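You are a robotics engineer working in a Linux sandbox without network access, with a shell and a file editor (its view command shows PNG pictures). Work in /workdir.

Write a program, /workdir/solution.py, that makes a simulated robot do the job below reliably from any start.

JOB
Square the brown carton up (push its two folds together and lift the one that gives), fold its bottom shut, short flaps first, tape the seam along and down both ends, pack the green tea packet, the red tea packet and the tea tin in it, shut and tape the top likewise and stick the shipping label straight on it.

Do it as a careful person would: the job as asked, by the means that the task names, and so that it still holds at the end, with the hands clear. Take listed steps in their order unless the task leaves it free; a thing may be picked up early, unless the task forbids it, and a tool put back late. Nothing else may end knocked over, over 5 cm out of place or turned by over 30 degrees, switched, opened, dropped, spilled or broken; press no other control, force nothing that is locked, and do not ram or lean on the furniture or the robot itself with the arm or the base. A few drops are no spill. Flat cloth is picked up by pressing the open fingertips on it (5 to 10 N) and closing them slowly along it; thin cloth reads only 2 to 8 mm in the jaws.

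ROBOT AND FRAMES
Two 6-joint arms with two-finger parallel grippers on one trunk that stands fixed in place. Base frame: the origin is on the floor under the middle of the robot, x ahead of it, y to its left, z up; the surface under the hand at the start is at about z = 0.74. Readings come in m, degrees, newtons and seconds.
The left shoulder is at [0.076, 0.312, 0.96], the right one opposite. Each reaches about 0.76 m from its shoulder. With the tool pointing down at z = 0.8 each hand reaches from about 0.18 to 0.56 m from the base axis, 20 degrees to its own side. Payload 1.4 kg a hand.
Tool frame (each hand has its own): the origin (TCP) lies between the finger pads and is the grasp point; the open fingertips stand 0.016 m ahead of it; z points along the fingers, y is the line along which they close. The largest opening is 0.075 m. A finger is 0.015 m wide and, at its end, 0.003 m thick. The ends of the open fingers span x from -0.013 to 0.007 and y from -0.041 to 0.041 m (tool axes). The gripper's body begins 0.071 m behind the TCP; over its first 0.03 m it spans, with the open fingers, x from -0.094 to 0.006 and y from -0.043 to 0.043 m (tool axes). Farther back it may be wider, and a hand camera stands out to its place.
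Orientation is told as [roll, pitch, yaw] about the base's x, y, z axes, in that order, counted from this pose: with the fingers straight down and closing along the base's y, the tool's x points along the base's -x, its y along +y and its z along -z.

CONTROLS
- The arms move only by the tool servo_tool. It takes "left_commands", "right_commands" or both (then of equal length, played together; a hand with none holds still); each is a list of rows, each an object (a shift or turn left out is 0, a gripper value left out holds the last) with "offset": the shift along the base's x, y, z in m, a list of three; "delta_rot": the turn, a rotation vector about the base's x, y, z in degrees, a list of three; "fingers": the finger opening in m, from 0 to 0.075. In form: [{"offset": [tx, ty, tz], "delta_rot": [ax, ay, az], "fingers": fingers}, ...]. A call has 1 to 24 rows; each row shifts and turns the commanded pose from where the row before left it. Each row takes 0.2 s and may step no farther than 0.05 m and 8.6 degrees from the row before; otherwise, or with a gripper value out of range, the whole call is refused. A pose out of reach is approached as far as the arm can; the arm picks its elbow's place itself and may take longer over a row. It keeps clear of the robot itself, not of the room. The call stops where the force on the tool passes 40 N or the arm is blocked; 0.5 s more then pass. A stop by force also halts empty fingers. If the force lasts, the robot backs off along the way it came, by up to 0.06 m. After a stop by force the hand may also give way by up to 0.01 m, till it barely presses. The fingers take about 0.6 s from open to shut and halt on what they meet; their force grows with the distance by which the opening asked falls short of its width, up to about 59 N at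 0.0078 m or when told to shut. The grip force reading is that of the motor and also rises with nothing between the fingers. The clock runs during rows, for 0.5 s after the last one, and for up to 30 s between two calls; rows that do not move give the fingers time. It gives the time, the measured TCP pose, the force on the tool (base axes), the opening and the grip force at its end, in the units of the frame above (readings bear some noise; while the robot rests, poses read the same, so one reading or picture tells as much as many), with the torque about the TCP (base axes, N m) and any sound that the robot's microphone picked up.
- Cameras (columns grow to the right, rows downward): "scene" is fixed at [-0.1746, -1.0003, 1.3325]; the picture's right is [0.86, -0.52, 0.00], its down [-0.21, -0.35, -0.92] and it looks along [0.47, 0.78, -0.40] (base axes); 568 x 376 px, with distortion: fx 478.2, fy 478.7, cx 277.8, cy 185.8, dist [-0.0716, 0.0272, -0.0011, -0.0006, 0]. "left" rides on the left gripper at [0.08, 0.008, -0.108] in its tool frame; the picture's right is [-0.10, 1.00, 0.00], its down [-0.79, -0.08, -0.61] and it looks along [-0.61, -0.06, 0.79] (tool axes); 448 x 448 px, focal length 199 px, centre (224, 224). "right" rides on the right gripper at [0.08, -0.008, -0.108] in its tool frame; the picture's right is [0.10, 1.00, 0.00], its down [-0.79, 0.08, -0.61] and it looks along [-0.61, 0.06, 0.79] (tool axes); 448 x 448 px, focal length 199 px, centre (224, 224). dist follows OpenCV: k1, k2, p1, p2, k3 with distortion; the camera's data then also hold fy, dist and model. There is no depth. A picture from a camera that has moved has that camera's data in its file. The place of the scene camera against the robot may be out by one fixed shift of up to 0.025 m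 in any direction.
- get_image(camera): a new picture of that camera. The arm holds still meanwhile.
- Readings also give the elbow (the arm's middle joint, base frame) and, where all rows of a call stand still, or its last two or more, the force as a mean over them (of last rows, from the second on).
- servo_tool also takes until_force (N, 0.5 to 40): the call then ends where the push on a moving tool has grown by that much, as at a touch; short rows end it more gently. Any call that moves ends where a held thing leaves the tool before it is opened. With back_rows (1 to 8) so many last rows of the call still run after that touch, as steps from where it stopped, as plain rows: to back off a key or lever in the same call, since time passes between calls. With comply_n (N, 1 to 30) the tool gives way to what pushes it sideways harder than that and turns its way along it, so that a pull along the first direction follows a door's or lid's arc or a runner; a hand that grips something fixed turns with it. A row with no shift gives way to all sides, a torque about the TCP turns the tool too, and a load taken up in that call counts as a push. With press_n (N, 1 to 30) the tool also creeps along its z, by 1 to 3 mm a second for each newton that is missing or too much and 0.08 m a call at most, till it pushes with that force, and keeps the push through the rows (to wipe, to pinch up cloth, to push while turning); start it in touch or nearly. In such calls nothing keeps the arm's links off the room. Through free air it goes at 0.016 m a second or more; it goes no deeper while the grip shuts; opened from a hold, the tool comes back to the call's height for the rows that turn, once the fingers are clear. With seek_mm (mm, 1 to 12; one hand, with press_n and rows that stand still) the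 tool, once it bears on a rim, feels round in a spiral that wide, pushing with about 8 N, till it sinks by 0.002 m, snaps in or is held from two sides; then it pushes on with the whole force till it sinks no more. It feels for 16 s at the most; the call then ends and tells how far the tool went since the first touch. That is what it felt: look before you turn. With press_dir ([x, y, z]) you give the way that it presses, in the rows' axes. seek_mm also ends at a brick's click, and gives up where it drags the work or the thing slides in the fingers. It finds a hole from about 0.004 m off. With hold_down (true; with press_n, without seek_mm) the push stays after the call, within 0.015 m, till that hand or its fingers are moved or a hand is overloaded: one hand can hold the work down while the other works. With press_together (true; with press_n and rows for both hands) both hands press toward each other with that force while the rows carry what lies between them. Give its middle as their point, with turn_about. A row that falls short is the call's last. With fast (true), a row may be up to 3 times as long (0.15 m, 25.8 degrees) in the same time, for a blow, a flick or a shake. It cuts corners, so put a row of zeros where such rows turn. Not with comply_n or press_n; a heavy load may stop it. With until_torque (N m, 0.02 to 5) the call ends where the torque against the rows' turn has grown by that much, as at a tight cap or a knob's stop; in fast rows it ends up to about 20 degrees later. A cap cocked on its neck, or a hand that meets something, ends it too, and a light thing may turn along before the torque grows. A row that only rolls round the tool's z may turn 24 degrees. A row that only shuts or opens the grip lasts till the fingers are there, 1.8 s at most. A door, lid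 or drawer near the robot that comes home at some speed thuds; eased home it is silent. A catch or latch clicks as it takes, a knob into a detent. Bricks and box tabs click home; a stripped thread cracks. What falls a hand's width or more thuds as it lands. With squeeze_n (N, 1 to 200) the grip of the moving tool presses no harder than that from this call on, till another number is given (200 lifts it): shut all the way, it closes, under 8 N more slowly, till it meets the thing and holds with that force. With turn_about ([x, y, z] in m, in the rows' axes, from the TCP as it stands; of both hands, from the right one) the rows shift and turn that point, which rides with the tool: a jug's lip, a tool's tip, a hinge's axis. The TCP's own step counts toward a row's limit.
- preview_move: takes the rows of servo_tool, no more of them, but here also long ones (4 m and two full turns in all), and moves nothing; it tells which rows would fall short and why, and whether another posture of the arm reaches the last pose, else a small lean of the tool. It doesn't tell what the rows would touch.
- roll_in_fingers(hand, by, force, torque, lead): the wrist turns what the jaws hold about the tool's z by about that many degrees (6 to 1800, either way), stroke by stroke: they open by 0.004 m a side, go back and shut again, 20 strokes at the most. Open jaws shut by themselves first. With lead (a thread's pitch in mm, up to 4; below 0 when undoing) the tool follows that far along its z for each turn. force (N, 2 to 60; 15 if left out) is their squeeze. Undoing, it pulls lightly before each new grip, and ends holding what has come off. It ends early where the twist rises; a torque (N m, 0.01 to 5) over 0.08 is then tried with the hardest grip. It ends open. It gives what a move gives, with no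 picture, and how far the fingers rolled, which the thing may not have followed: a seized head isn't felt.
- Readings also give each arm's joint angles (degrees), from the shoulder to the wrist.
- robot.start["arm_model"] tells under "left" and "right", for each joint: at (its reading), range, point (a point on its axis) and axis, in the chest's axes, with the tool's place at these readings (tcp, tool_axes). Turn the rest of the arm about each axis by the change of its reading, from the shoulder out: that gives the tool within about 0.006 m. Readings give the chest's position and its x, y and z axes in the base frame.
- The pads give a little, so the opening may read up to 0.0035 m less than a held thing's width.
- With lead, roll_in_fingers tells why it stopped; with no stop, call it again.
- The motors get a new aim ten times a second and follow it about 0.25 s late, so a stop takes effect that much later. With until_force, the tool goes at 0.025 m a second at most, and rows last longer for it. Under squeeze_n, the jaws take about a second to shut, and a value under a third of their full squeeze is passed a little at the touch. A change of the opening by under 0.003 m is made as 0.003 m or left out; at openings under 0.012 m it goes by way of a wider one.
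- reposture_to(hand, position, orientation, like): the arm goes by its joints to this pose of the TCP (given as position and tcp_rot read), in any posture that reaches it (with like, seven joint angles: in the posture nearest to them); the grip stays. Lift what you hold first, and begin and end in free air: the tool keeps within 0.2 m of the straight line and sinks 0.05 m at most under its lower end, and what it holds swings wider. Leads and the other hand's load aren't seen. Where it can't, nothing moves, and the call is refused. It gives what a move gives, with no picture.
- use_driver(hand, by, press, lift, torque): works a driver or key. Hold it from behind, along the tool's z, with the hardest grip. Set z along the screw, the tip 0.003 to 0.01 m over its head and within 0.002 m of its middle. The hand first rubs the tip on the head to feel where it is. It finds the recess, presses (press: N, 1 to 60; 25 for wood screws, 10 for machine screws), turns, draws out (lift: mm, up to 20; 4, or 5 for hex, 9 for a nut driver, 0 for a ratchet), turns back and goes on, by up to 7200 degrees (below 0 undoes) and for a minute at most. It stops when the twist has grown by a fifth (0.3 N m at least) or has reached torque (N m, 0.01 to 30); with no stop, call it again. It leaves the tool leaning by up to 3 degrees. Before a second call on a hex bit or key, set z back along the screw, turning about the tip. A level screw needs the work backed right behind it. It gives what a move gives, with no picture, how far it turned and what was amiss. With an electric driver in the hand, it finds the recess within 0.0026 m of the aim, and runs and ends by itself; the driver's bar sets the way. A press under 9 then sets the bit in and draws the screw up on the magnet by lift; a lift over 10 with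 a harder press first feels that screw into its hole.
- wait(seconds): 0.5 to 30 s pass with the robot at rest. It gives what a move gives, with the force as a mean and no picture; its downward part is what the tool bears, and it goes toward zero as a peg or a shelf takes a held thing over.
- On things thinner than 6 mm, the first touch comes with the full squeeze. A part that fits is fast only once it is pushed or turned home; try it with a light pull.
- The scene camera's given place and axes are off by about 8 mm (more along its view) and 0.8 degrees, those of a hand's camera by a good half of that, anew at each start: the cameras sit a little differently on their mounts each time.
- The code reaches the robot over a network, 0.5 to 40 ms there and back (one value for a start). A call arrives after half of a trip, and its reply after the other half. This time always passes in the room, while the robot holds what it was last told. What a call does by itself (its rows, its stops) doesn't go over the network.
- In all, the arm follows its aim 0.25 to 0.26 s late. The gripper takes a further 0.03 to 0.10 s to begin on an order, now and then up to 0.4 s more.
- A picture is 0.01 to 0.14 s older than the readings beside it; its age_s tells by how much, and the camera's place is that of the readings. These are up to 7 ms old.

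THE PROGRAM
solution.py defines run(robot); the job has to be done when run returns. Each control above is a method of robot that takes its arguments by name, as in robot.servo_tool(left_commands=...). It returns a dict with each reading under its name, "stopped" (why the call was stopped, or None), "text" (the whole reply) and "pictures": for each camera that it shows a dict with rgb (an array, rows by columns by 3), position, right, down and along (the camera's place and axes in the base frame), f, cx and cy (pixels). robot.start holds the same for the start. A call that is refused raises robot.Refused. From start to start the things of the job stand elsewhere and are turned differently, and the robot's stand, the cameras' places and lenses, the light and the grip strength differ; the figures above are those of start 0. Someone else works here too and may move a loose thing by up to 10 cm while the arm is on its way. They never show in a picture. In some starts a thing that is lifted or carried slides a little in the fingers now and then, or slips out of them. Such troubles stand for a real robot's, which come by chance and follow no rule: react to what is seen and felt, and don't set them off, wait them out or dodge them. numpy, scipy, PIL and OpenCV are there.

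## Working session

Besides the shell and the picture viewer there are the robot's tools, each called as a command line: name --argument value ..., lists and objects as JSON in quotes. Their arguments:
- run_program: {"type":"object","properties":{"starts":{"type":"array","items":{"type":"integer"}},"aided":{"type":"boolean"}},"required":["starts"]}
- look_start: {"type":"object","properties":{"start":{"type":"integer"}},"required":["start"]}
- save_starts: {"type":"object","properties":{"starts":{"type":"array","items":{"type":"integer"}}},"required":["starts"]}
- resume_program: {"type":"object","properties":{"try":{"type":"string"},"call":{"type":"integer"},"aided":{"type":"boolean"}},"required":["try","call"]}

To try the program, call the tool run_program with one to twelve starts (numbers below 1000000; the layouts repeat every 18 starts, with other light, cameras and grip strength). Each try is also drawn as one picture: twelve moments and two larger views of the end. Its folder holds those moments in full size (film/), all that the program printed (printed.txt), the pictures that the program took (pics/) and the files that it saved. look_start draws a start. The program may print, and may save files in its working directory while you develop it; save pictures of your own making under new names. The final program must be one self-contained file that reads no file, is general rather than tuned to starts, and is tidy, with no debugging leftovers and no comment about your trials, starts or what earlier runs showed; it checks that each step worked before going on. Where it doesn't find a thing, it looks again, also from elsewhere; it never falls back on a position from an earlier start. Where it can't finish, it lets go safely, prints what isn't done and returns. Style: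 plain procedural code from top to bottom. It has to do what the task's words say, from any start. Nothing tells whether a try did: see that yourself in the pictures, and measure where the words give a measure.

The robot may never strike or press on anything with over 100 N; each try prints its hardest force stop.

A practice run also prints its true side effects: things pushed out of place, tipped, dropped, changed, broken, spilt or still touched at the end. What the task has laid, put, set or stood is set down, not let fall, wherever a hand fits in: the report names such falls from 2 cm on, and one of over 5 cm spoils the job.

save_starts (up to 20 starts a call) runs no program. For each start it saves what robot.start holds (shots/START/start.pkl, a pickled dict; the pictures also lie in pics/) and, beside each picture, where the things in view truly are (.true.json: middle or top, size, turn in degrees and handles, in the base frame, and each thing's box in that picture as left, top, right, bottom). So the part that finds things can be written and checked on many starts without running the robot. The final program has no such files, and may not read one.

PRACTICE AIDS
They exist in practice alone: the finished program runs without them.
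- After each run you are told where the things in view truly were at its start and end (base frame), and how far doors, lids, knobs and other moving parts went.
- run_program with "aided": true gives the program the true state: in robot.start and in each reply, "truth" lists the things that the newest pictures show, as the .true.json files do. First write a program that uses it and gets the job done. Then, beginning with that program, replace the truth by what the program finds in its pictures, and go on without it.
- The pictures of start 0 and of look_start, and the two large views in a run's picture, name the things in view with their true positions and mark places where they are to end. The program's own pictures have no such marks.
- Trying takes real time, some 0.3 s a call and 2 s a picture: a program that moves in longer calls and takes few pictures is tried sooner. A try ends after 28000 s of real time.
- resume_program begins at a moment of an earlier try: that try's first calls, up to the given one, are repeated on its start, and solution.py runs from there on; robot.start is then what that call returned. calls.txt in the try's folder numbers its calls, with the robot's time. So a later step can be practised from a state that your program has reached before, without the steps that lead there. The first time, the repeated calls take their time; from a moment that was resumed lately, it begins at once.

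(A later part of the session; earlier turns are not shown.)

View /workdir/pics/s0.png

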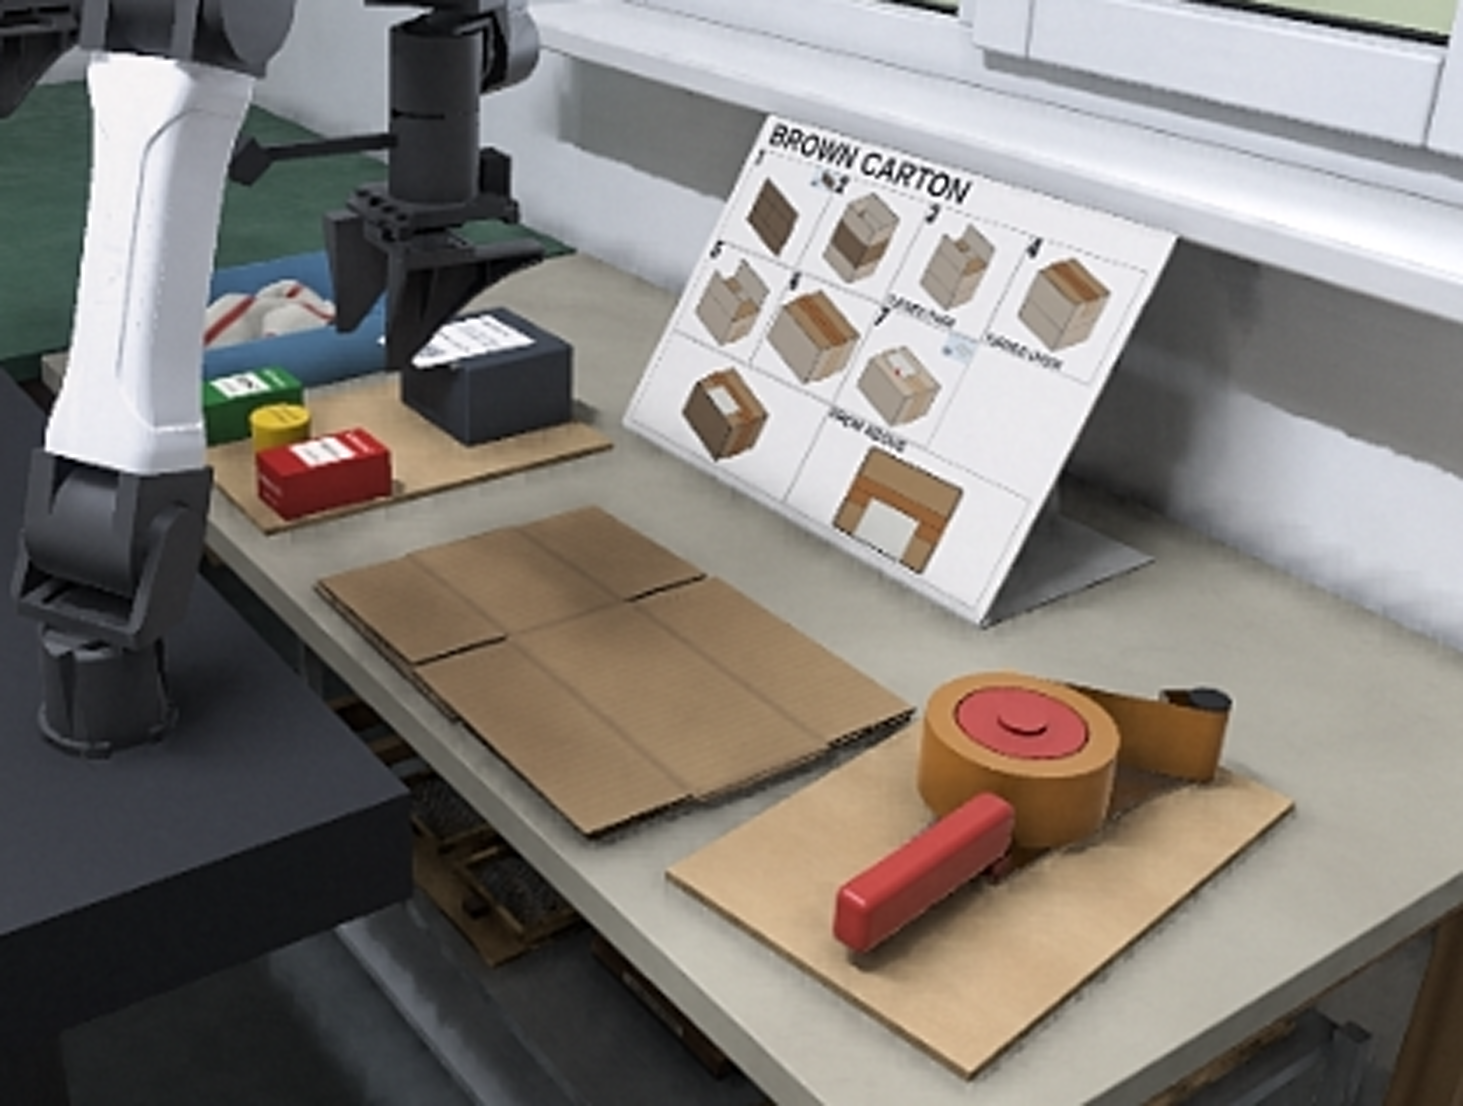

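View /workdir/pics/m0.png

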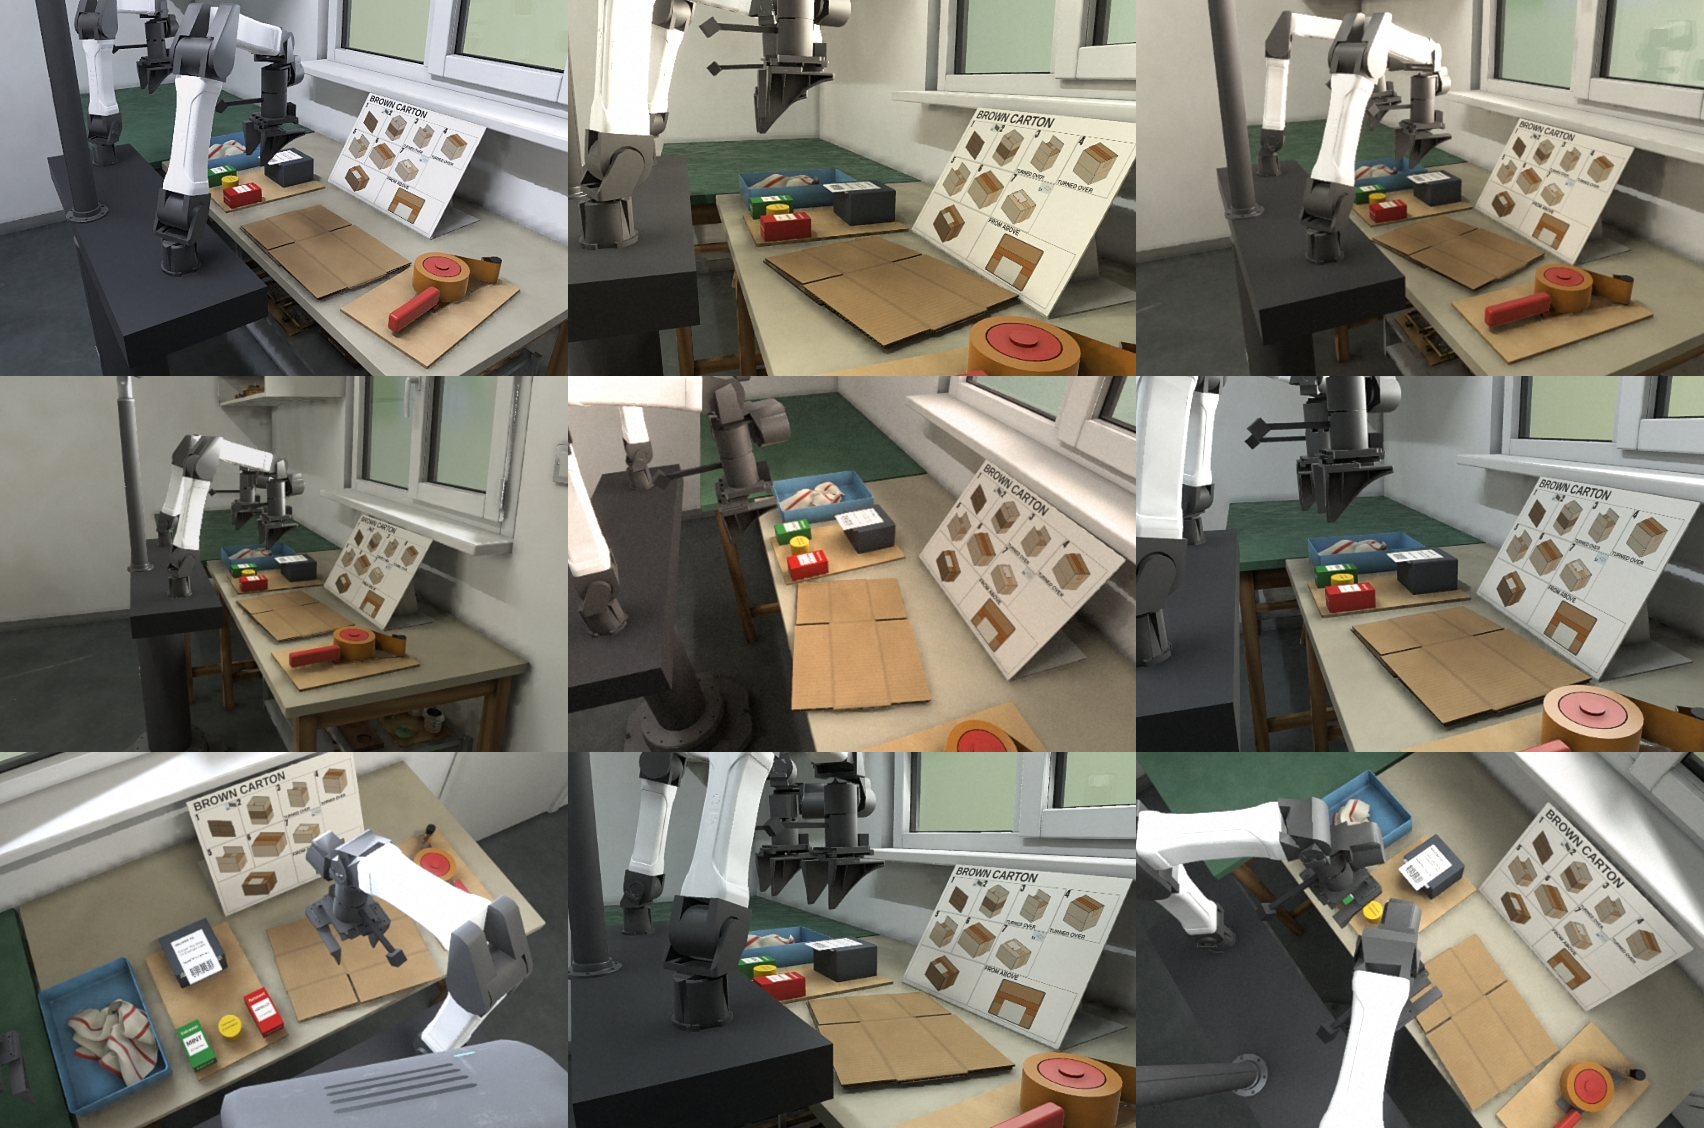

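View /workdir/pics/m1.png

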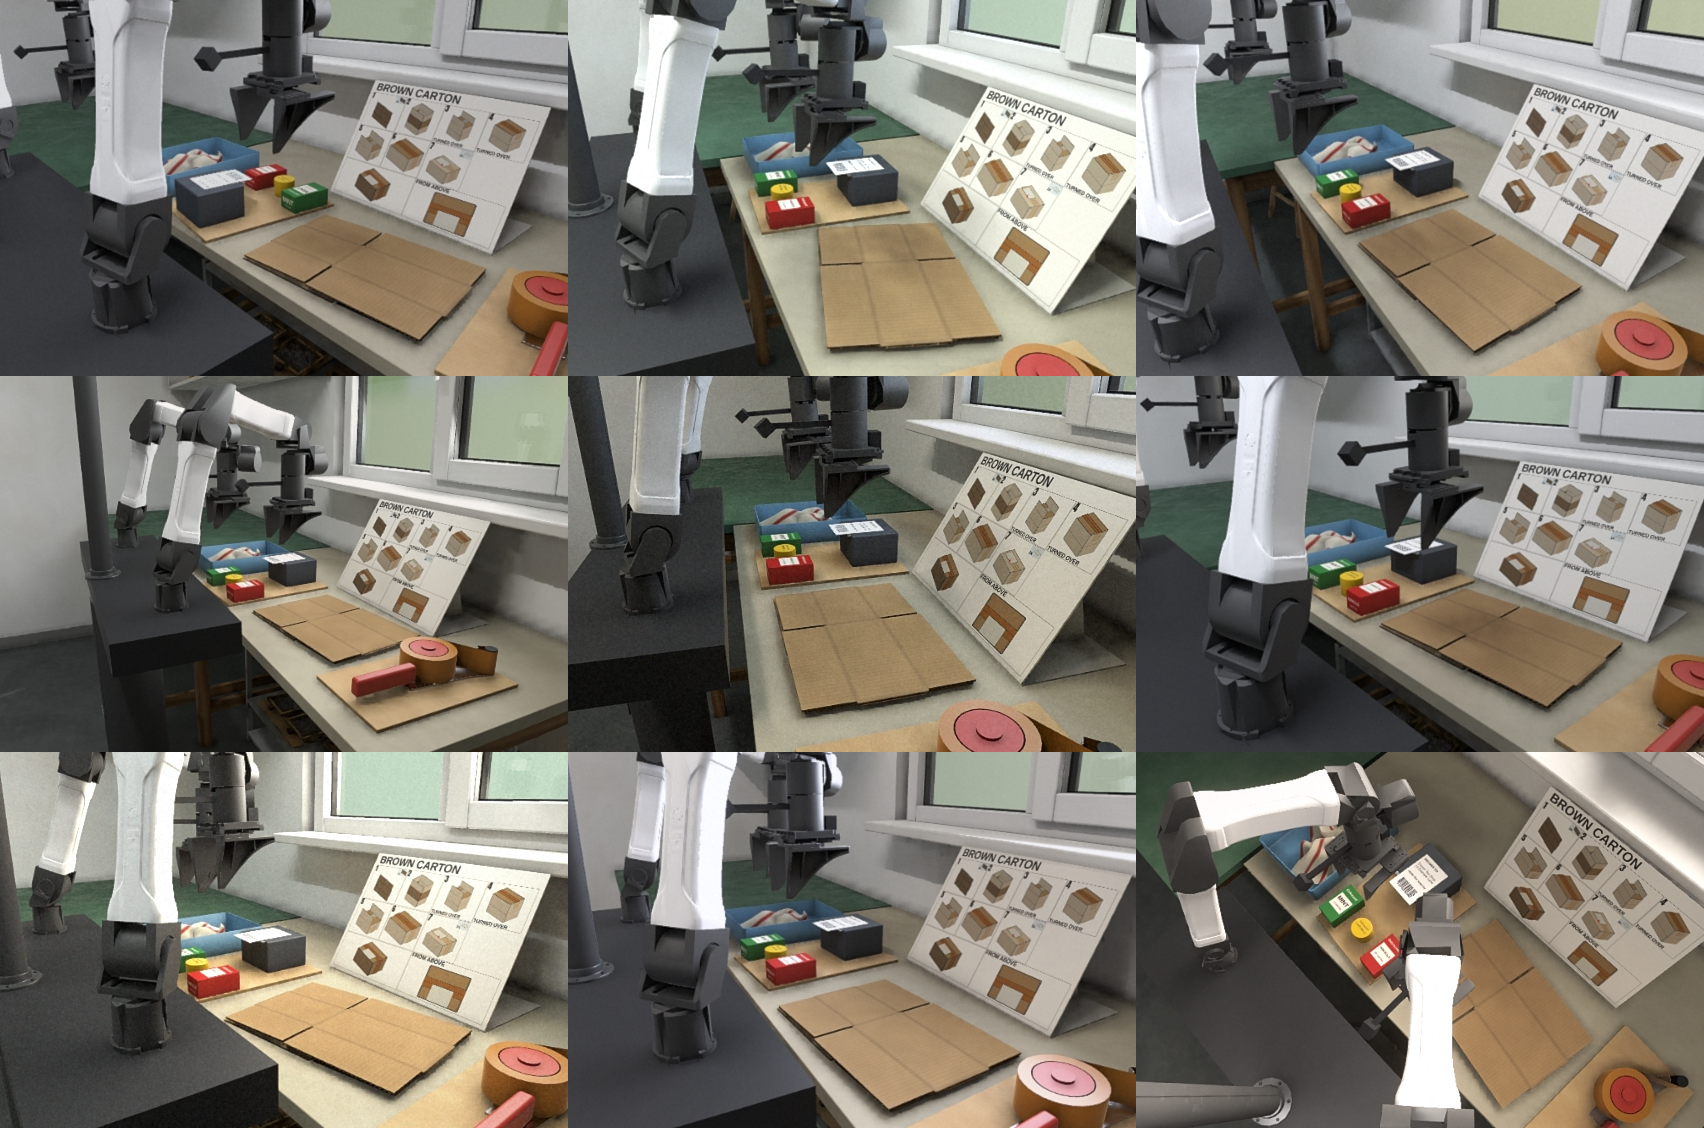

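```bash
cd /workdir; python3 -c "
import json
names=set()
for i in range(18):
    T={}
    for c in ['scene','left','right']:
        for t in json.load(open(f'shots/{i}/pics/000_{c}.true.json'))['things']:
            n=t['name']
            if n=='tea packet': n+=str(t['centre'][1])
            T[n]=t
    print('---',i)
    for n,t in T.items():
        if 'flap' in n or 'wall' in n or 'inside' in n: 
            if n in('brown carton left wall','brown carton back wall', 'brown carton front bottom flap'): print('   ',n,t['centre'],t['pivot'],t['now'])
            continue
        print('  ',n,t.get('centre'),t.get('size'),t.get('yaw'),t.get('handles',''))
"
```

```text
--- 0
   brown carton [0.43, -0.141, 0.742] [0.21, 0.101, 0.004] -91.0 
   tea packet0.246 [0.379, 0.246, 0.768] [0.052, 0.095, 0.04] -91.0 
   tea packet0.084 [0.376, 0.084, 0.768] [0.052, 0.095, 0.04] -91.0 
   tea tin [0.378, 0.165, 0.768] [0.05, 0.05, 0.041] -91.0 
   shipping label [0.548, 0.162, 0.823] [0.076, 0.114, 0.0] -91.0 
    brown carton front bottom flap [0.341, -0.14, 0.742] [0.379, -0.14, 0.742] 0.0
    brown carton left wall [0.43, -0.111, 0.748] [0.429, -0.186, 0.749] 2.0
    brown carton back wall [0.427, -0.291, 0.751] [0.426, -0.396, 0.749] 178.0
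--- 1
   brown carton [0.429, -0.195, 0.742] [0.21, 0.101, 0.004] -76.0 
   tea packet0.146 [0.346, 0.146, 0.768] [0.052, 0.095, 0.04] -90.0 
   tea packet-0.016 [0.346, -0.016, 0.768] [0.052, 0.095, 0.04] -90.0 
   tea tin [0.346, 0.065, 0.768] [0.05, 0.05, 0.041] -90.0 
   shipping label [0.516, 0.065, 0.823] [0.076, 0.114, 0.0] -90.0 
   parts board [0.446, 0.065, 0.744] [0.22, 0.33, 0.008] -90.0 
    brown carton front bottom flap [0.343, -0.217, 0.742] [0.38, -0.207, 0.742] 0.1
   label feeder [0.542, 0.065, 0.785] [0.12, 0.118, 0.075] -90.0 
    brown carton left wall [0.421, -0.166, 0.748] [0.44, -0.238, 0.749] 2.0
   tea towel [0.429, 0.296, 0.768] None None 
   washing tub [0.446, 0.315, 0.77] [0.21, 0.29, 0.06] -90.0 
--- 2
   brown carton [0.4, -0.09, 0.742] [0.21, 0.101, 0.004] -75.0 
   tea packet0.246 [0.346, 0.246, 0.768] [0.052, 0.095, 0.04] -90.0 
   tea packet0.084 [0.346, 0.084, 0.768] [0.052, 0.095, 0.04] -90.0 
   tea tin [0.346, 0.165, 0.768] [0.05, 0.05, 0.041] -90.0 
   shipping label [0.516, 0.165, 0.823] [0.076, 0.114, 0.0] -90.0 
    brown carton front bottom flap [0.315, -0.114, 0.742] [0.352, -0.104, 0.742] 0.0
    brown carton left wall [0.392, -0.061, 0.748] [0.412, -0.134, 0.749] 2.0
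   parts board [0.446, 0.165, 0.744] [0.22, 0.33, 0.008] -90.0 
    brown carton back wall [0.44, -0.235, 0.751] [0.468, -0.336, 0.749] 178.0
   label feeder [0.542, 0.165, 0.785] [0.12, 0.118, 0.075] -90.0 
--- 3
   brown carton [0.398, -0.2, 0.742] [0.21, 0.101, 0.004] -82.0 
   tea packet0.146 [0.346, 0.146, 0.768] [0.052, 0.095, 0.04] -90.0 
   tea packet-0.016 [0.346, -0.016, 0.768] [0.052, 0.095, 0.04] -90.0 
   tea tin [0.346, 0.065, 0.768] [0.05, 0.05, 0.041] -90.0 
   shipping label [0.516, 0.065, 0.823] [0.076, 0.114, 0.0] -90.0 
    brown carton left wall [0.393, -0.17, 0.748] [0.404, -0.245, 0.749] 2.0
    brown carton front bottom flap [0.31, -0.212, 0.742] [0.347, -0.207, 0.742] 0.0
   parts board [0.446, 0.065, 0.744] [0.22, 0.33, 0.008] -90.0 
    brown carton back wall [0.418, -0.349, 0.751] [0.433, -0.453, 0.749] 178.0
   tea towel [0.429, 0.296, 0.768] None None 
--- 4
   tea packet0.041 [0.468, 0.041, 0.768] [0.052, 0.095, 0.04] -87.0 
   tea packet-0.121 [0.476, -0.121, 0.768] [0.052, 0.095, 0.04] -87.0 
   tea tin [0.472, -0.04, 0.768] [0.05, 0.05, 0.041] -87.0 
   shipping label [0.642, -0.032, 0.823] [0.076, 0.114, 0.0] -87.0 
    brown carton front bottom flap [0.453, -0.266, 0.742] [0.49, -0.275, 0.742] 0.0
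    brown carton left wall [0.546, -0.257, 0.748] [0.529, -0.33, 0.749] 2.0
    brown carton back wall [0.506, -0.432, 0.751] [0.483, -0.535, 0.749] 178.0
   tea towel [0.579, 0.196, 0.768] None None 
   parts board [0.572, -0.035, 0.744] [0.22, 0.33, 0.008] -87.0 
--- 5
   tea packet0.232 [0.38, 0.232, 0.768] [0.052, 0.095, 0.04] -90.0 
   tea packet0.07 [0.38, 0.07, 0.768] [0.052, 0.095, 0.04] -90.0 
   tea tin [0.38, 0.151, 0.768] [0.05, 0.05, 0.041] -90.0 
   shipping label [0.55, 0.151, 0.823] [0.076, 0.114, 0.0] -90.0 
    brown carton front bottom flap [0.407, -0.129, 0.742] [0.444, -0.124, 0.742] 0.0
   parts board [0.48, 0.151, 0.744] [0.22, 0.33, 0.008] -90.0 
    brown carton left wall [0.491, -0.089, 0.748] [0.5, -0.163, 0.749] 2.0
   label feeder [0.576, 0.151, 0.785] [0.12, 0.118, 0.075] -90.0 
    brown carton back wall [0.512, -0.267, 0.751] [0.525, -0.372, 0.749] 178.0
   tea towel [0.479, 0.396, 0.768] None None 
--- 6
   brown carton [0.396, -0.252, 0.742] [0.21, 0.101, 0.004] -99.0 
   tea packet0.092 [0.332, 0.092, 0.768] [0.052, 0.095, 0.04] -89.0 
   tea packet-0.07 [0.336, -0.07, 0.768] [0.052, 0.095, 0.04] -89.0 
   tea tin [0.334, 0.011, 0.768] [0.05, 0.05, 0.041] -89.0 
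   shipping label [0.504, 0.015, 0.823] [0.076, 0.114, 0.0] -89.0 
    brown carton front bottom flap [0.308, -0.239, 0.742] [0.346, -0.245, 0.742] 0.0
    brown carton left wall [0.4, -0.223, 0.748] [0.389, -0.297, 0.749] 2.0
    brown carton back wall [0.373, -0.401, 0.751] [0.357, -0.504, 0.749] 178.0
   tea towel [0.429, 0.246, 0.768] None None 
   washing tub [0.446, 0.265, 0.77] [0.21, 0.29, 0.06] -90.0 
--- 7
   brown carton [0.418, -0.145, 0.742] [0.21, 0.101, 0.004] -108.0 
   tea packet0.197 [0.29, 0.197, 0.768] [0.052, 0.095, 0.04] -90.0 
   tea packet0.035 [0.29, 0.035, 0.768] [0.052, 0.095, 0.04] -90.0 
   tea tin [0.29, 0.116, 0.768] [0.05, 0.05, 0.041] -90.0 
   shipping label [0.46, 0.116, 0.823] [0.076, 0.114, 0.0] -90.0 
    brown carton front bottom flap [0.334, -0.118, 0.742] [0.37, -0.13, 0.742] 0.0
   parts board [0.39, 0.116, 0.744] [0.22, 0.33, 0.008] -90.0 
    brown carton left wall [0.428, -0.117, 0.748] [0.405, -0.188, 0.749] 2.0
   label feeder [0.486, 0.116, 0.785] [0.12, 0.118, 0.075] -90.0 
    brown carton back wall [0.373, -0.288, 0.751] [0.341, -0.388, 0.749] 178.0
--- 8
   tea packet0.246 [0.396, 0.246, 0.768] [0.052, 0.095, 0.04] -90.0 
   tea packet0.084 [0.396, 0.084, 0.768] [0.052, 0.095, 0.04] -90.0 
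   tea tin [0.396, 0.165, 0.768] [0.05, 0.05, 0.041] -90.0 
   shipping label [0.566, 0.165, 0.823] [0.076, 0.114, 0.0] -90.0 
    brown carton front bottom flap [0.354, -0.119, 0.742] [0.392, -0.122, 0.742] 0.0
    brown carton left wall [0.445, -0.097, 0.748] [0.438, -0.172, 0.749] 2.0
   parts board [0.496, 0.165, 0.744] [0.22, 0.33, 0.008] -90.0 
    brown carton back wall [0.429, -0.276, 0.751] [0.419, -0.381, 0.749] 178.0
   label feeder [0.592, 0.165, 0.785] [0.12, 0.118, 0.075] -90.0 
   tea towel [0.479, 0.396, 0.768] None None 
--- 9
   tea packet-0.044 [0.606, -0.044, 0.768] [0.052, 0.095, 0.04] 82.0 
   tea packet0.116 [0.628, 0.116, 0.768] [0.052, 0.095, 0.04] 82.0 
   tea tin [0.617, 0.036, 0.768] [0.05, 0.05, 0.041] 82.0 
   shipping label [0.449, 0.06, 0.823] [0.076, 0.114, 0.0] 82.0 
    brown carton front bottom flap [0.405, -0.227, 0.742] [0.443, -0.224, 0.742] 0.0
    brown carton left wall [0.491, -0.19, 0.748] [0.498, -0.264, 0.749] 2.0
    brown carton back wall [0.507, -0.369, 0.751] [0.516, -0.473, 0.749] 178.0
   tea towel [0.529, 0.296, 0.768] None None 
   label feeder [0.423, 0.063, 0.785] [0.12, 0.118, 0.075] 82.0 
--- 10
   tea packet0.192 [0.332, 0.192, 0.768] [0.052, 0.095, 0.04] -93.0 
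   tea packet0.03 [0.323, 0.03, 0.768] [0.052, 0.095, 0.04] -93.0 
   tea tin [0.328, 0.111, 0.768] [0.05, 0.05, 0.041] -93.0 
   shipping label [0.497, 0.101, 0.823] [0.076, 0.114, 0.0] -93.0 
    brown carton front bottom flap [0.375, -0.125, 0.742] [0.412, -0.135, 0.742] 0.0
   parts board [0.427, 0.105, 0.744] [0.22, 0.33, 0.008] -93.0 
    brown carton left wall [0.469, -0.12, 0.748] [0.448, -0.192, 0.749] 2.0
   label feeder [0.523, 0.1, 0.785] [0.12, 0.118, 0.075] -93.0 
    brown carton back wall [0.42, -0.293, 0.751] [0.392, -0.394, 0.749] 178.0
   tea towel [0.429, 0.346, 0.768] None None 
--- 11
   tea packet0.192 [0.428, 0.192, 0.768] [0.052, 0.095, 0.04] -88.0 
   tea packet0.03 [0.433, 0.03, 0.768] [0.052, 0.095, 0.04] -88.0 
   tea tin [0.43, 0.111, 0.768] [0.05, 0.05, 0.041] -88.0 
   shipping label [0.6, 0.116, 0.823] [0.076, 0.114, 0.0] -88.0 
    brown carton front bottom flap [0.424, -0.147, 0.742] [0.462, -0.144, 0.742] 0.0
    brown carton left wall [0.509, -0.109, 0.748] [0.516, -0.184, 0.749] 2.0
   tea towel [0.529, 0.346, 0.768] None None 
   washing tub [0.546, 0.365, 0.77] [0.21, 0.29, 0.06] -90.0 
    brown carton back wall [0.525, -0.289, 0.751] [0.535, -0.393, 0.749] 178.0
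--- 12
   tea packet0.141 [0.32, 0.141, 0.768] [0.052, 0.095, 0.04] -86.0 
   tea packet-0.021 [0.33, -0.021, 0.768] [0.052, 0.095, 0.04] -86.0 
   tea tin [0.325, 0.06, 0.768] [0.05, 0.05, 0.041] -86.0 
   shipping label [0.495, 0.07, 0.823] [0.076, 0.114, 0.0] -86.0 
    brown carton front bottom flap [0.357, -0.218, 0.742] [0.395, -0.214, 0.742] 0.0
    brown carton left wall [0.442, -0.179, 0.748] [0.45, -0.253, 0.749] 2.0
   parts board [0.425, 0.066, 0.744] [0.22, 0.33, 0.008] -86.0 
    brown carton back wall [0.461, -0.358, 0.751] [0.472, -0.462, 0.749] 178.0
   label feeder [0.521, 0.072, 0.785] [0.12, 0.118, 0.075] -86.0 
--- 13
   brown carton [0.376, -0.195, 0.742] [0.21, 0.101, 0.004] -90.0 
   tea packet0.146 [0.296, 0.146, 0.768] [0.052, 0.095, 0.04] -90.0 
   tea packet-0.016 [0.296, -0.016, 0.768] [0.052, 0.095, 0.04] -90.0 
   tea tin [0.296, 0.065, 0.768] [0.05, 0.05, 0.041] -90.0 
   shipping label [0.466, 0.065, 0.823] [0.076, 0.114, 0.0] -90.0 
    brown carton left wall [0.376, -0.165, 0.748] [0.376, -0.24, 0.749] 2.0
    brown carton front bottom flap [0.287, -0.195, 0.742] [0.325, -0.195, 0.742] 0.0
   parts board [0.396, 0.065, 0.744] [0.22, 0.33, 0.008] -90.0 
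   label feeder [0.492, 0.065, 0.785] [0.12, 0.118, 0.075] -90.0 
    brown carton back wall [0.376, -0.345, 0.751] [0.376, -0.45, 0.749] 178.0
--- 14
   tea packet0.182 [0.445, 0.182, 0.768] [0.052, 0.095, 0.04] -92.0 
   tea packet0.02 [0.438, 0.02, 0.768] [0.052, 0.095, 0.04] -92.0 
   tea tin [0.441, 0.101, 0.768] [0.05, 0.05, 0.041] -92.0 
   shipping label [0.611, 0.095, 0.823] [0.076, 0.114, 0.0] -92.0 
    brown carton front bottom flap [0.442, -0.149, 0.742] [0.48, -0.147, 0.742] 0.0
    brown carton left wall [0.529, -0.115, 0.748] [0.533, -0.19, 0.749] 2.0
    brown carton back wall [0.538, -0.294, 0.751] [0.543, -0.399, 0.749] 178.0
   tea towel [0.529, 0.346, 0.768] None None 
--- 15
   brown carton [0.422, -0.164, 0.742] [0.21, 0.101, 0.004] -79.0 
   tea packet0.198 [0.324, 0.198, 0.768] [0.052, 0.095, 0.04] -91.0 
   tea packet0.036 [0.322, 0.036, 0.768] [0.052, 0.095, 0.04] -91.0 
   tea tin [0.323, 0.117, 0.768] [0.05, 0.05, 0.041] -91.0 
   shipping label [0.493, 0.115, 0.823] [0.076, 0.114, 0.0] -91.0 
   parts board [0.423, 0.116, 0.744] [0.22, 0.33, 0.008] -91.0 
   label feeder [0.519, 0.114, 0.785] [0.12, 0.118, 0.075] -91.0 
    brown carton front bottom flap [0.335, -0.182, 0.742] [0.373, -0.174, 0.742] 0.0
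    brown carton left wall [0.417, -0.135, 0.748] [0.431, -0.208, 0.749] 2.0
   tea towel [0.429, 0.346, 0.768] None None 
   washing tub [0.446, 0.365, 0.77] [0.21, 0.29, 0.06] -90.0 
--- 16
   brown carton [0.395, -0.126, 0.742] [0.21, 0.101, 0.004] -86.0 
   tea packet0.244 [0.328, 0.244, 0.768] [0.052, 0.095, 0.04] -87.0 
   tea packet0.083 [0.337, 0.083, 0.768] [0.052, 0.095, 0.04] -87.0 
   tea tin [0.332, 0.164, 0.768] [0.05, 0.05, 0.041] -87.0 
   shipping label [0.502, 0.174, 0.823] [0.076, 0.114, 0.0] -87.0 
   parts board [0.432, 0.169, 0.744] [0.22, 0.33, 0.008] -87.0 
    brown carton front bottom flap [0.306, -0.132, 0.742] [0.344, -0.129, 0.742] 0.0
    brown carton left wall [0.393, -0.096, 0.748] [0.398, -0.171, 0.749] 2.0
   label feeder [0.528, 0.175, 0.785] [0.12, 0.118, 0.075] -87.0 
   tea towel [0.429, 0.396, 0.768] None None 
   washing tub [0.446, 0.415, 0.77] [0.21, 0.29, 0.06] -90.0 
--- 17
   brown carton [0.445, -0.109, 0.742] [0.21, 0.101, 0.004] -101.0 
   tea packet0.245 [0.337, 0.245, 0.768] [0.052, 0.095, 0.04] -95.0 
   tea packet0.084 [0.322, 0.084, 0.768] [0.052, 0.095, 0.04] -95.0 
   tea tin [0.33, 0.165, 0.768] [0.05, 0.05, 0.041] -95.0 
   shipping label [0.499, 0.149, 0.823] [0.076, 0.114, 0.0] -95.0 
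   parts board [0.429, 0.155, 0.744] [0.22, 0.33, 0.008] -95.0 
    brown carton front bottom flap [0.358, -0.093, 0.742] [0.396, -0.1, 0.742] 0.0
   label feeder [0.525, 0.146, 0.785] [0.12, 0.118, 0.075] -95.0 
    brown carton left wall [0.451, -0.08, 0.748] [0.437, -0.153, 0.749] 2.0
   tea towel [0.429, 0.396, 0.768] None None 
    brown carton back wall [0.418, -0.256, 0.751] [0.398, -0.36, 0.749] 178.0
   washing tub [0.446, 0.415, 0.77] [0.21, 0.29, 0.06] -90.0 
```

look_start --start 6

```text
t: 0.0
left_position: [0.2931, 0.4043, 0.9887]
left_tcp_rot: [0.3, 0.7, 0.7]
left_contact_force: [0.5, -0.3, 0.1]
left_wrist_torque: [0.02, 0.03, 0.01]
left_finger_gap: 0.0749
left_gripper_force: 0.1
left_joint angles: [-20.4, 5.8, 0.0, 96.6, 78.1, 90.5, -19.7]
left_elbow: [0.1039, 0.316, 1.223]
right_position: [0.3021, -0.2546, 0.9644]
right_tcp_rot: [0.4, -0.2, 0.4]
right_contact_force: [0.1, -0.7, -0.4]
right_wrist_torque: [0.0, 0.0, -0.02]
right_finger_gap: 0.0749
right_gripper_force: 0.1
right_joint angles: [8.9, 3.7, 0.0, 104.3, 71.7, 89.7, 8.5]
right_elbow: [0.0962, -0.2939, 1.2231]
chest position: [-0.0001, -0.0001, 0.9599]
chest axes: [[1.0, 0.0004, 0.0], [-0.0004, 1.0, 0.0], [0.0, 0.0, 1.0]]
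pictures: runs/002_start6/pics/000_scene.png, runs/002_start6/pics/000_right.png, runs/002_start6/pics/000_left.png
```

View /workdir/runs/002_start6/pics/000_scene.png

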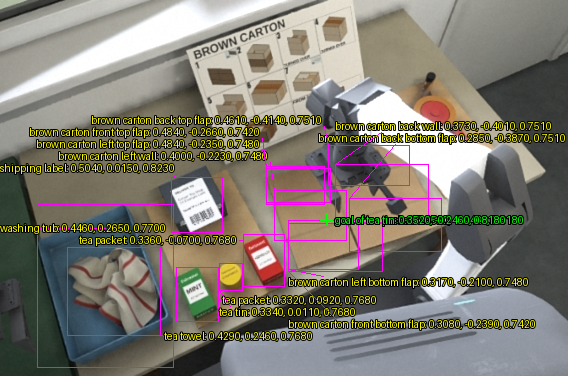

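View /workdir/pics/r0.png

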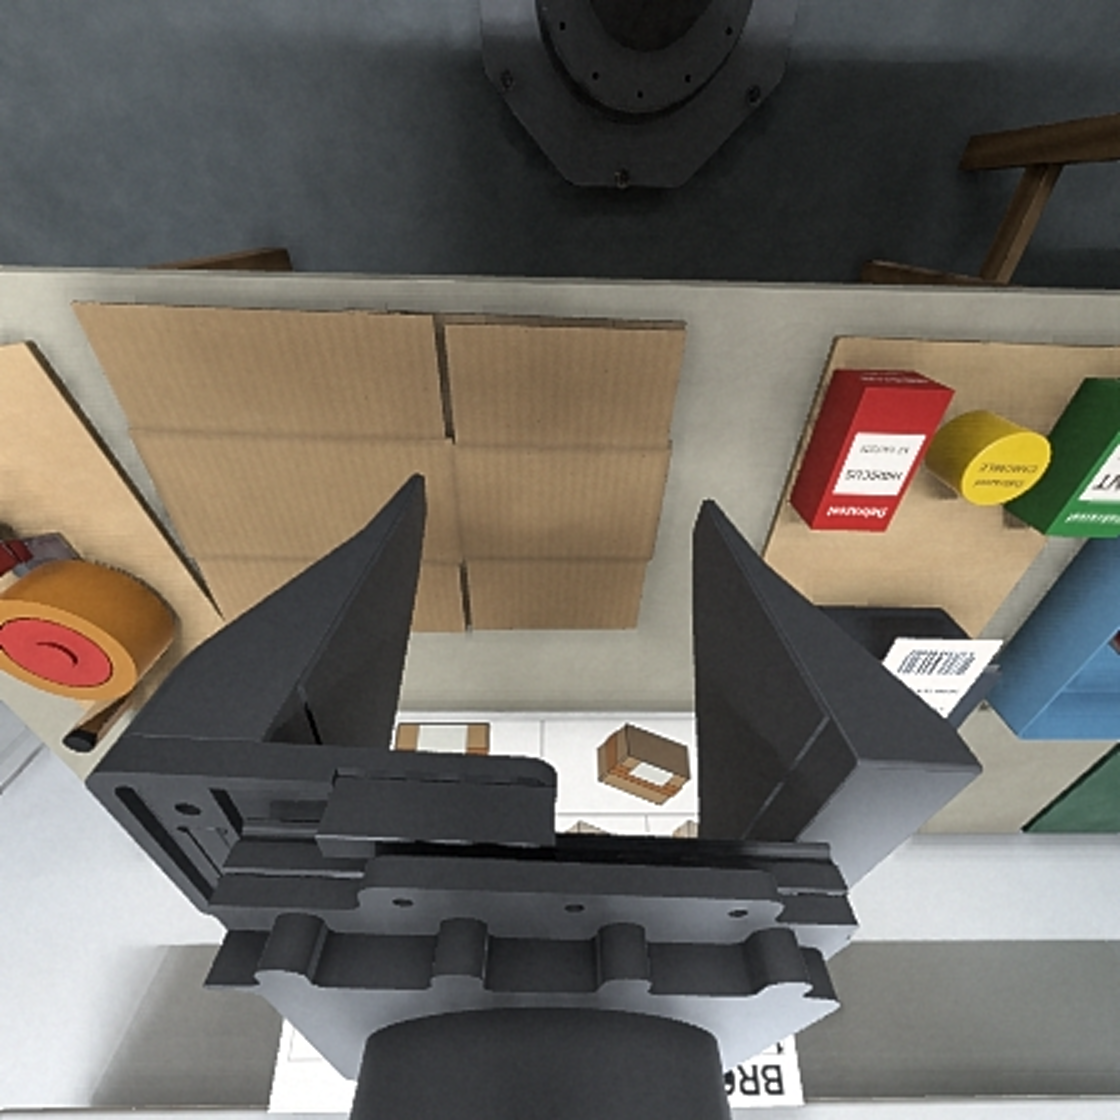

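```bash
cd /workdir; cat > solution.py <<'EOF'
import numpy as np, os, time, json
from scipy.spatial.transform import Rotation as Rot
R0=np.diag([-1.,1,-1])
def rot(rpy): return Rot.from_euler('xyz',rpy,degrees=True).as_matrix()@R0
def run(robot):
    print(os.getcwd(), os.listdir('.'), os.path.exists('/workdir/shots'), dir(robot))
    st=robot.start
    print([t['name'] for t in st['truth']] if isinstance(st['truth'],list) else st['truth'])
    cmd={h:[np.array(st[h+'_position']),rot(st[h+'_tcp_rot'])] for h in ('left','right')}
    def go(h,p,rpy,**kw):
        p=np.array(p);R=rot(rpy)
        d=p-cmd[h][0]; rv=Rot.from_matrix(R@cmd[h][1].T).as_rotvec(degrees=True)
        n=int(max(np.linalg.norm(d)/0.04,np.linalg.norm(rv)/8))+1
        t0=time.time()
        r=robot.servo_tool(**{h+'_commands':[dict(offset=(d/n).tolist(),delta_rot=(rv/n).tolist())]*n},**kw)
        cmd[h]=[p,R]
        print(h,p,rpy,'->',r[h+'_position'],r[h+'_tcp_rot'],r[h+'_contact_force'],r['stopped'],list(r['pictures']),round(time.time()-t0,2))
        return r
    r=go('right',[0.40,-0.2,0.95],[0,0,0])
    print(r['text']); print(r.keys())
    r=go('right',[0.45,-0.2,0.95],[0,-100,0])
    r=go('right',[0.55,-0.2,0.9],[0,-100,0])
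    t0=time.time();r=robot.get_image(camera='right');print(time.time()-t0,r.keys(),r['text'])
    r=go('right',[0.40,-0.2,0.98],[0,-30,0])
    r=robot.get_image(camera='right')
    r=go('right',[0.42,-0.55,0.92],[0,-30,-30])
    r=robot.get_image(camera='right')
    print(json.dumps(r['truth']))
    r=go('right',[0.46,-0.6,0.86],[0,-30,-30])
    r=robot.get_image(camera='right')
    r=robot.get_image(camera='scene')
    r=go('left',[0.45,0.165,0.95],[0,-30,0])
    r=robot.get_image(camera='left')
    r=go('left',[0.46,0.165,0.84],[0,-90,0])
    r=robot.get_image(camera='left')
    print(json.dumps(r['truth']))
    r=robot.get_image(camera='scene')
EOF
```

```text
(no output)
```

run_program --starts '[0]' --aided true

```text
start 0: the program ran to its end; ended at 16 s after 16 calls; force stops 0; side effects: none; picture: runs/003_start0/film.png
truly, at the start (base frame, m): brown carton middle [0.43, -0.141, 0.742], turned -91.0 degrees; tea packet middle [0.379, 0.246, 0.768], turned -91.0 degrees; brown carton inside top [0.385, -0.141, 0.818], turned -91.0 degrees; tea packet middle [0.376, 0.084, 0.768], turned -91.0 degrees; tea tin middle [0.378, 0.165, 0.768], turned -91.0 degrees; shipping label middle [0.548, 0.162, 0.823], turned -91.0 degrees; brown carton left bottom flap middle [0.345, -0.11, 0.748], turned to 0.0 degrees (shut 90.0, open 0.0); brown carton front bottom flap middle [0.341, -0.14, 0.742], turned to 0.0 degrees (shut 90.0, open 0.0); brown carton left wall middle [0.43, -0.111, 0.748], turned to 2.0 degrees (shut 90.0, open 0.0); brown carton back bottom flap middle [0.339, -0.29, 0.751], turned to 0.0 degrees (shut 90.0, open 0.0); brown carton left top flap middle [0.515, -0.112, 0.748], turned to 0.0 degrees (shut 90.0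, open 0.0); brown carton back wall middle [0.427, -0.291, 0.751], turned to 178.0 degrees (shut 90.0, open 0.0); brown carton right bottom flap middle [0.342, -0.32, 0.744], turned to -0.0 degrees (shut 90.0, open 0.0); brown carton front top flap middle [0.519, -0.143, 0.742], turned to 0.0 degrees (shut 90.0, open 0.0); brown carton right wall middle [0.427, -0.321, 0.744], turned to 2.0 degrees (shut 90.0, open 0.0); brown carton back top flap middle [0.516, -0.292, 0.751], turned to 0.0 degrees (shut 90.0, open 0.0)
truly, at the end (base frame, m): tea packet middle [0.379, 0.246, 0.768], turned -91.0 degrees; brown carton inside top [0.385, -0.141, 0.818], turned -91.0 degrees; tea packet middle [0.376, 0.084, 0.768], turned -91.0 degrees; tea tin middle [0.378, 0.165, 0.768], turned -91.0 degrees; shipping label middle [0.548, 0.162, 0.823], turned -91.0 degrees; parts board middle [0.478, 0.163, 0.744], turned -91.0 degrees; label feeder middle [0.574, 0.162, 0.785], turned -91.0 degrees; red tape gun middle [0.499, -0.506, 0.777], turned 9.0 degrees; parts board middle [0.501, -0.509, 0.744], turned -81.0 degrees; tea towel middle [0.479, 0.396, 0.768], its own corners [[0.487, 0.495, 0.749], [0.587, 0.453, 0.745], [0.543, 0.396, 0.775], [0.363, 0.404, 0.745]], 17% lying open; washing tub middle [0.496, 0.415, 0.77], turned -90.0 degrees; brown carton left wall middle [0.43, -0.111, 0.748], turned to 2.0 degrees (shut 90.0, open 0.0); brown carton left top flap middle [0.515, -0.112, 0.748], turned to 0.0 degrees (shut 90.0, open 0.0); brown carton right wall middle [0.427, -0.321, 0.744], turned to 2.0 degrees (shut 90.0, open 0.0); brown carton left bottom flap middle [0.345, -0.11, 0.748], turned to 0.0 degrees (shut 90.0, open 0.0); brown carton right bottom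 flap middle [0.342, -0.32, 0.744], turned to -0.0 degrees (shut 90.0, open 0.0)
truly, parts that move: brown carton left bottom flap turns from 90 (shut) to 0 (open) degrees: 0 at the start, 0 to 0 on the way, 0 at the end; brown carton front bottom flap turns from 90 (shut) to 0 (open) degrees: 0 at the start, 0 to 0 on the way, 0 at the end; brown carton left wall turns from 90 (shut) to 0 (open) degrees: 2 at the start, 2 to 2 on the way, 2 at the end; brown carton back bottom flap turns from 90 (shut) to 0 (open) degrees: 0 at the start, 0 to 0 on the way, 0 at the end; brown carton left top flap turns from 90 (shut) to 0 (open) degrees: 0 at the start, 0 to 0 on the way, 0 at the end; brown carton back wall turns from 90 (shut) to 0 (open) degrees: 178 at the start, 178 to 178 on the way, 178 at the end; brown carton right bottom flap turns from 90 (shut) to 0 (open) degrees: -0 at the start, -0 to -0 on the way, -0 at the end; brown carton front top flap turns from 90 (shut) to 0 (open) degrees: 0 at the start, 0 to 0 on the way, 0 at the end
 [0.376, 0.084, 0.768], "size": [0.052, 0.095, 0.04], "yaw": -91.0, "tilt": 0, "foot_top_z": [0.748, 0.788]}, {"name": "tea tin", "centre": [0.378, 0.165, 0.768], "size": [0.05, 0.05, 0.041], "yaw": -91.0, "tilt": 0, "foot_top_z": [0.748, 0.789]}, {"name": "shipping label", "centre": [0.548, 0.162, 0.823], "size": [0.076, 0.114, 0.0], "yaw": -91.0, "tilt": 0, "foot_top_z": [0.822, 0.824]}, {"name": "parts board", "centre": [0.478, 0.163, 0.744], "size": [0.22, 0.33, 0.008], "yaw": -91.0, "tilt": 0, "foot_top_z": [0.74, 0.748]}, {"name": "label feeder", "centre": [0.574, 0.162, 0.785], "size": [0.12, 0.118, 0.075], "yaw": -91.0, "tilt": 0, "foot_top_z": [0.748, 0.823]}, {"name": "red tape gun", "centre": [0.499, -0.506, 0.777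], "size": [0.307, 0.125, 0.058], "yaw": 9.0, "tilt": 0, "foot_top_z": [0.748, 0.806], "handles": [[0.409, -0.537, 0.777]]}, {"name": "parts board", "centre": [0.501, -0.509, 0.744], "size": [0.2, 0.33, 0.008], "yaw": -81.0, "tilt": 0, "foot_top_z": [0.74, 0.748]}, {"name": "tea towel", "centre": [0.479, 0.396, 0.768], "corners": [[0.355, 0.401, 0.78], [0.42, 0.314, 0.767], [0.587, 0.453, 0.745], [0.562, 0.489, 0.754]], "top_z": 0.815, "own_corners": [[0.487, 0.495, 0.749], [0.587, 0.453, 0.745], [0.543, 0.396, 0.775], [0.363, 0.404, 0.745]], "lies_open": 0.17}, {"name": "washing tub", "centre": [0.496, 0.415, 0.77], "size": [0.21, 0.29, 0.06], "yaw": -90.0, "tilt": 0, "foot_top_z": [0.74, 0.8]}, {"name": "brown carton left wall", "centre": [0.43, -0.111, 0.748], "moves": "turns", "axis": [-1.0, 0.02, 0.0], "pivot": [0.429, -0.186, 0.749], "now": 2.0, "shut_open": [90.0, 0.0]}, {"name": "brown carton left top flap", "centre": [0.515, -0.112, 0.748], "handles": [[0.545, -0.113, 0.748]], "moves": "turns", "axis": [0.02, 1.0, -0.03], "pivot": [0.477, -0.112, 0.748], "now": 0.0, "shut_open": [90.0, 0.0]}, {"name": "brown carton right wall", "centre": [0.427, -0.321, 0.744], "moves": "turns", "axis": [-1.0, 0.02, 0.0], "pivot": [0.428, -0.246, 0.743], "now": 2.0, "shut_open": [90.0, 0.0]}, {"name": "brown carton left bottom flap", "centre": [0.345, -0.11, 0.748], "handles": [[0.315, -0.133, 0.749]], "moves": "turns", "axis": [-0.02, -1.0, 0.03], "pivot": [0.384, -0.11, 0.748], "now": 0.0, "shut_open": [90.0, 0.0]}, {"name": "brown carton right bottom flap", "centre": [0.342, -0.32, 0.744], "handles": [[0.313, -0.295, 0.744]], "moves": "turns", "axis": [0.02, 1.0, -0.03], "pivot": [0.38, -0.32, 0.744], "now": -0.0, "shut_open": [90.0, 0.0]}]
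```

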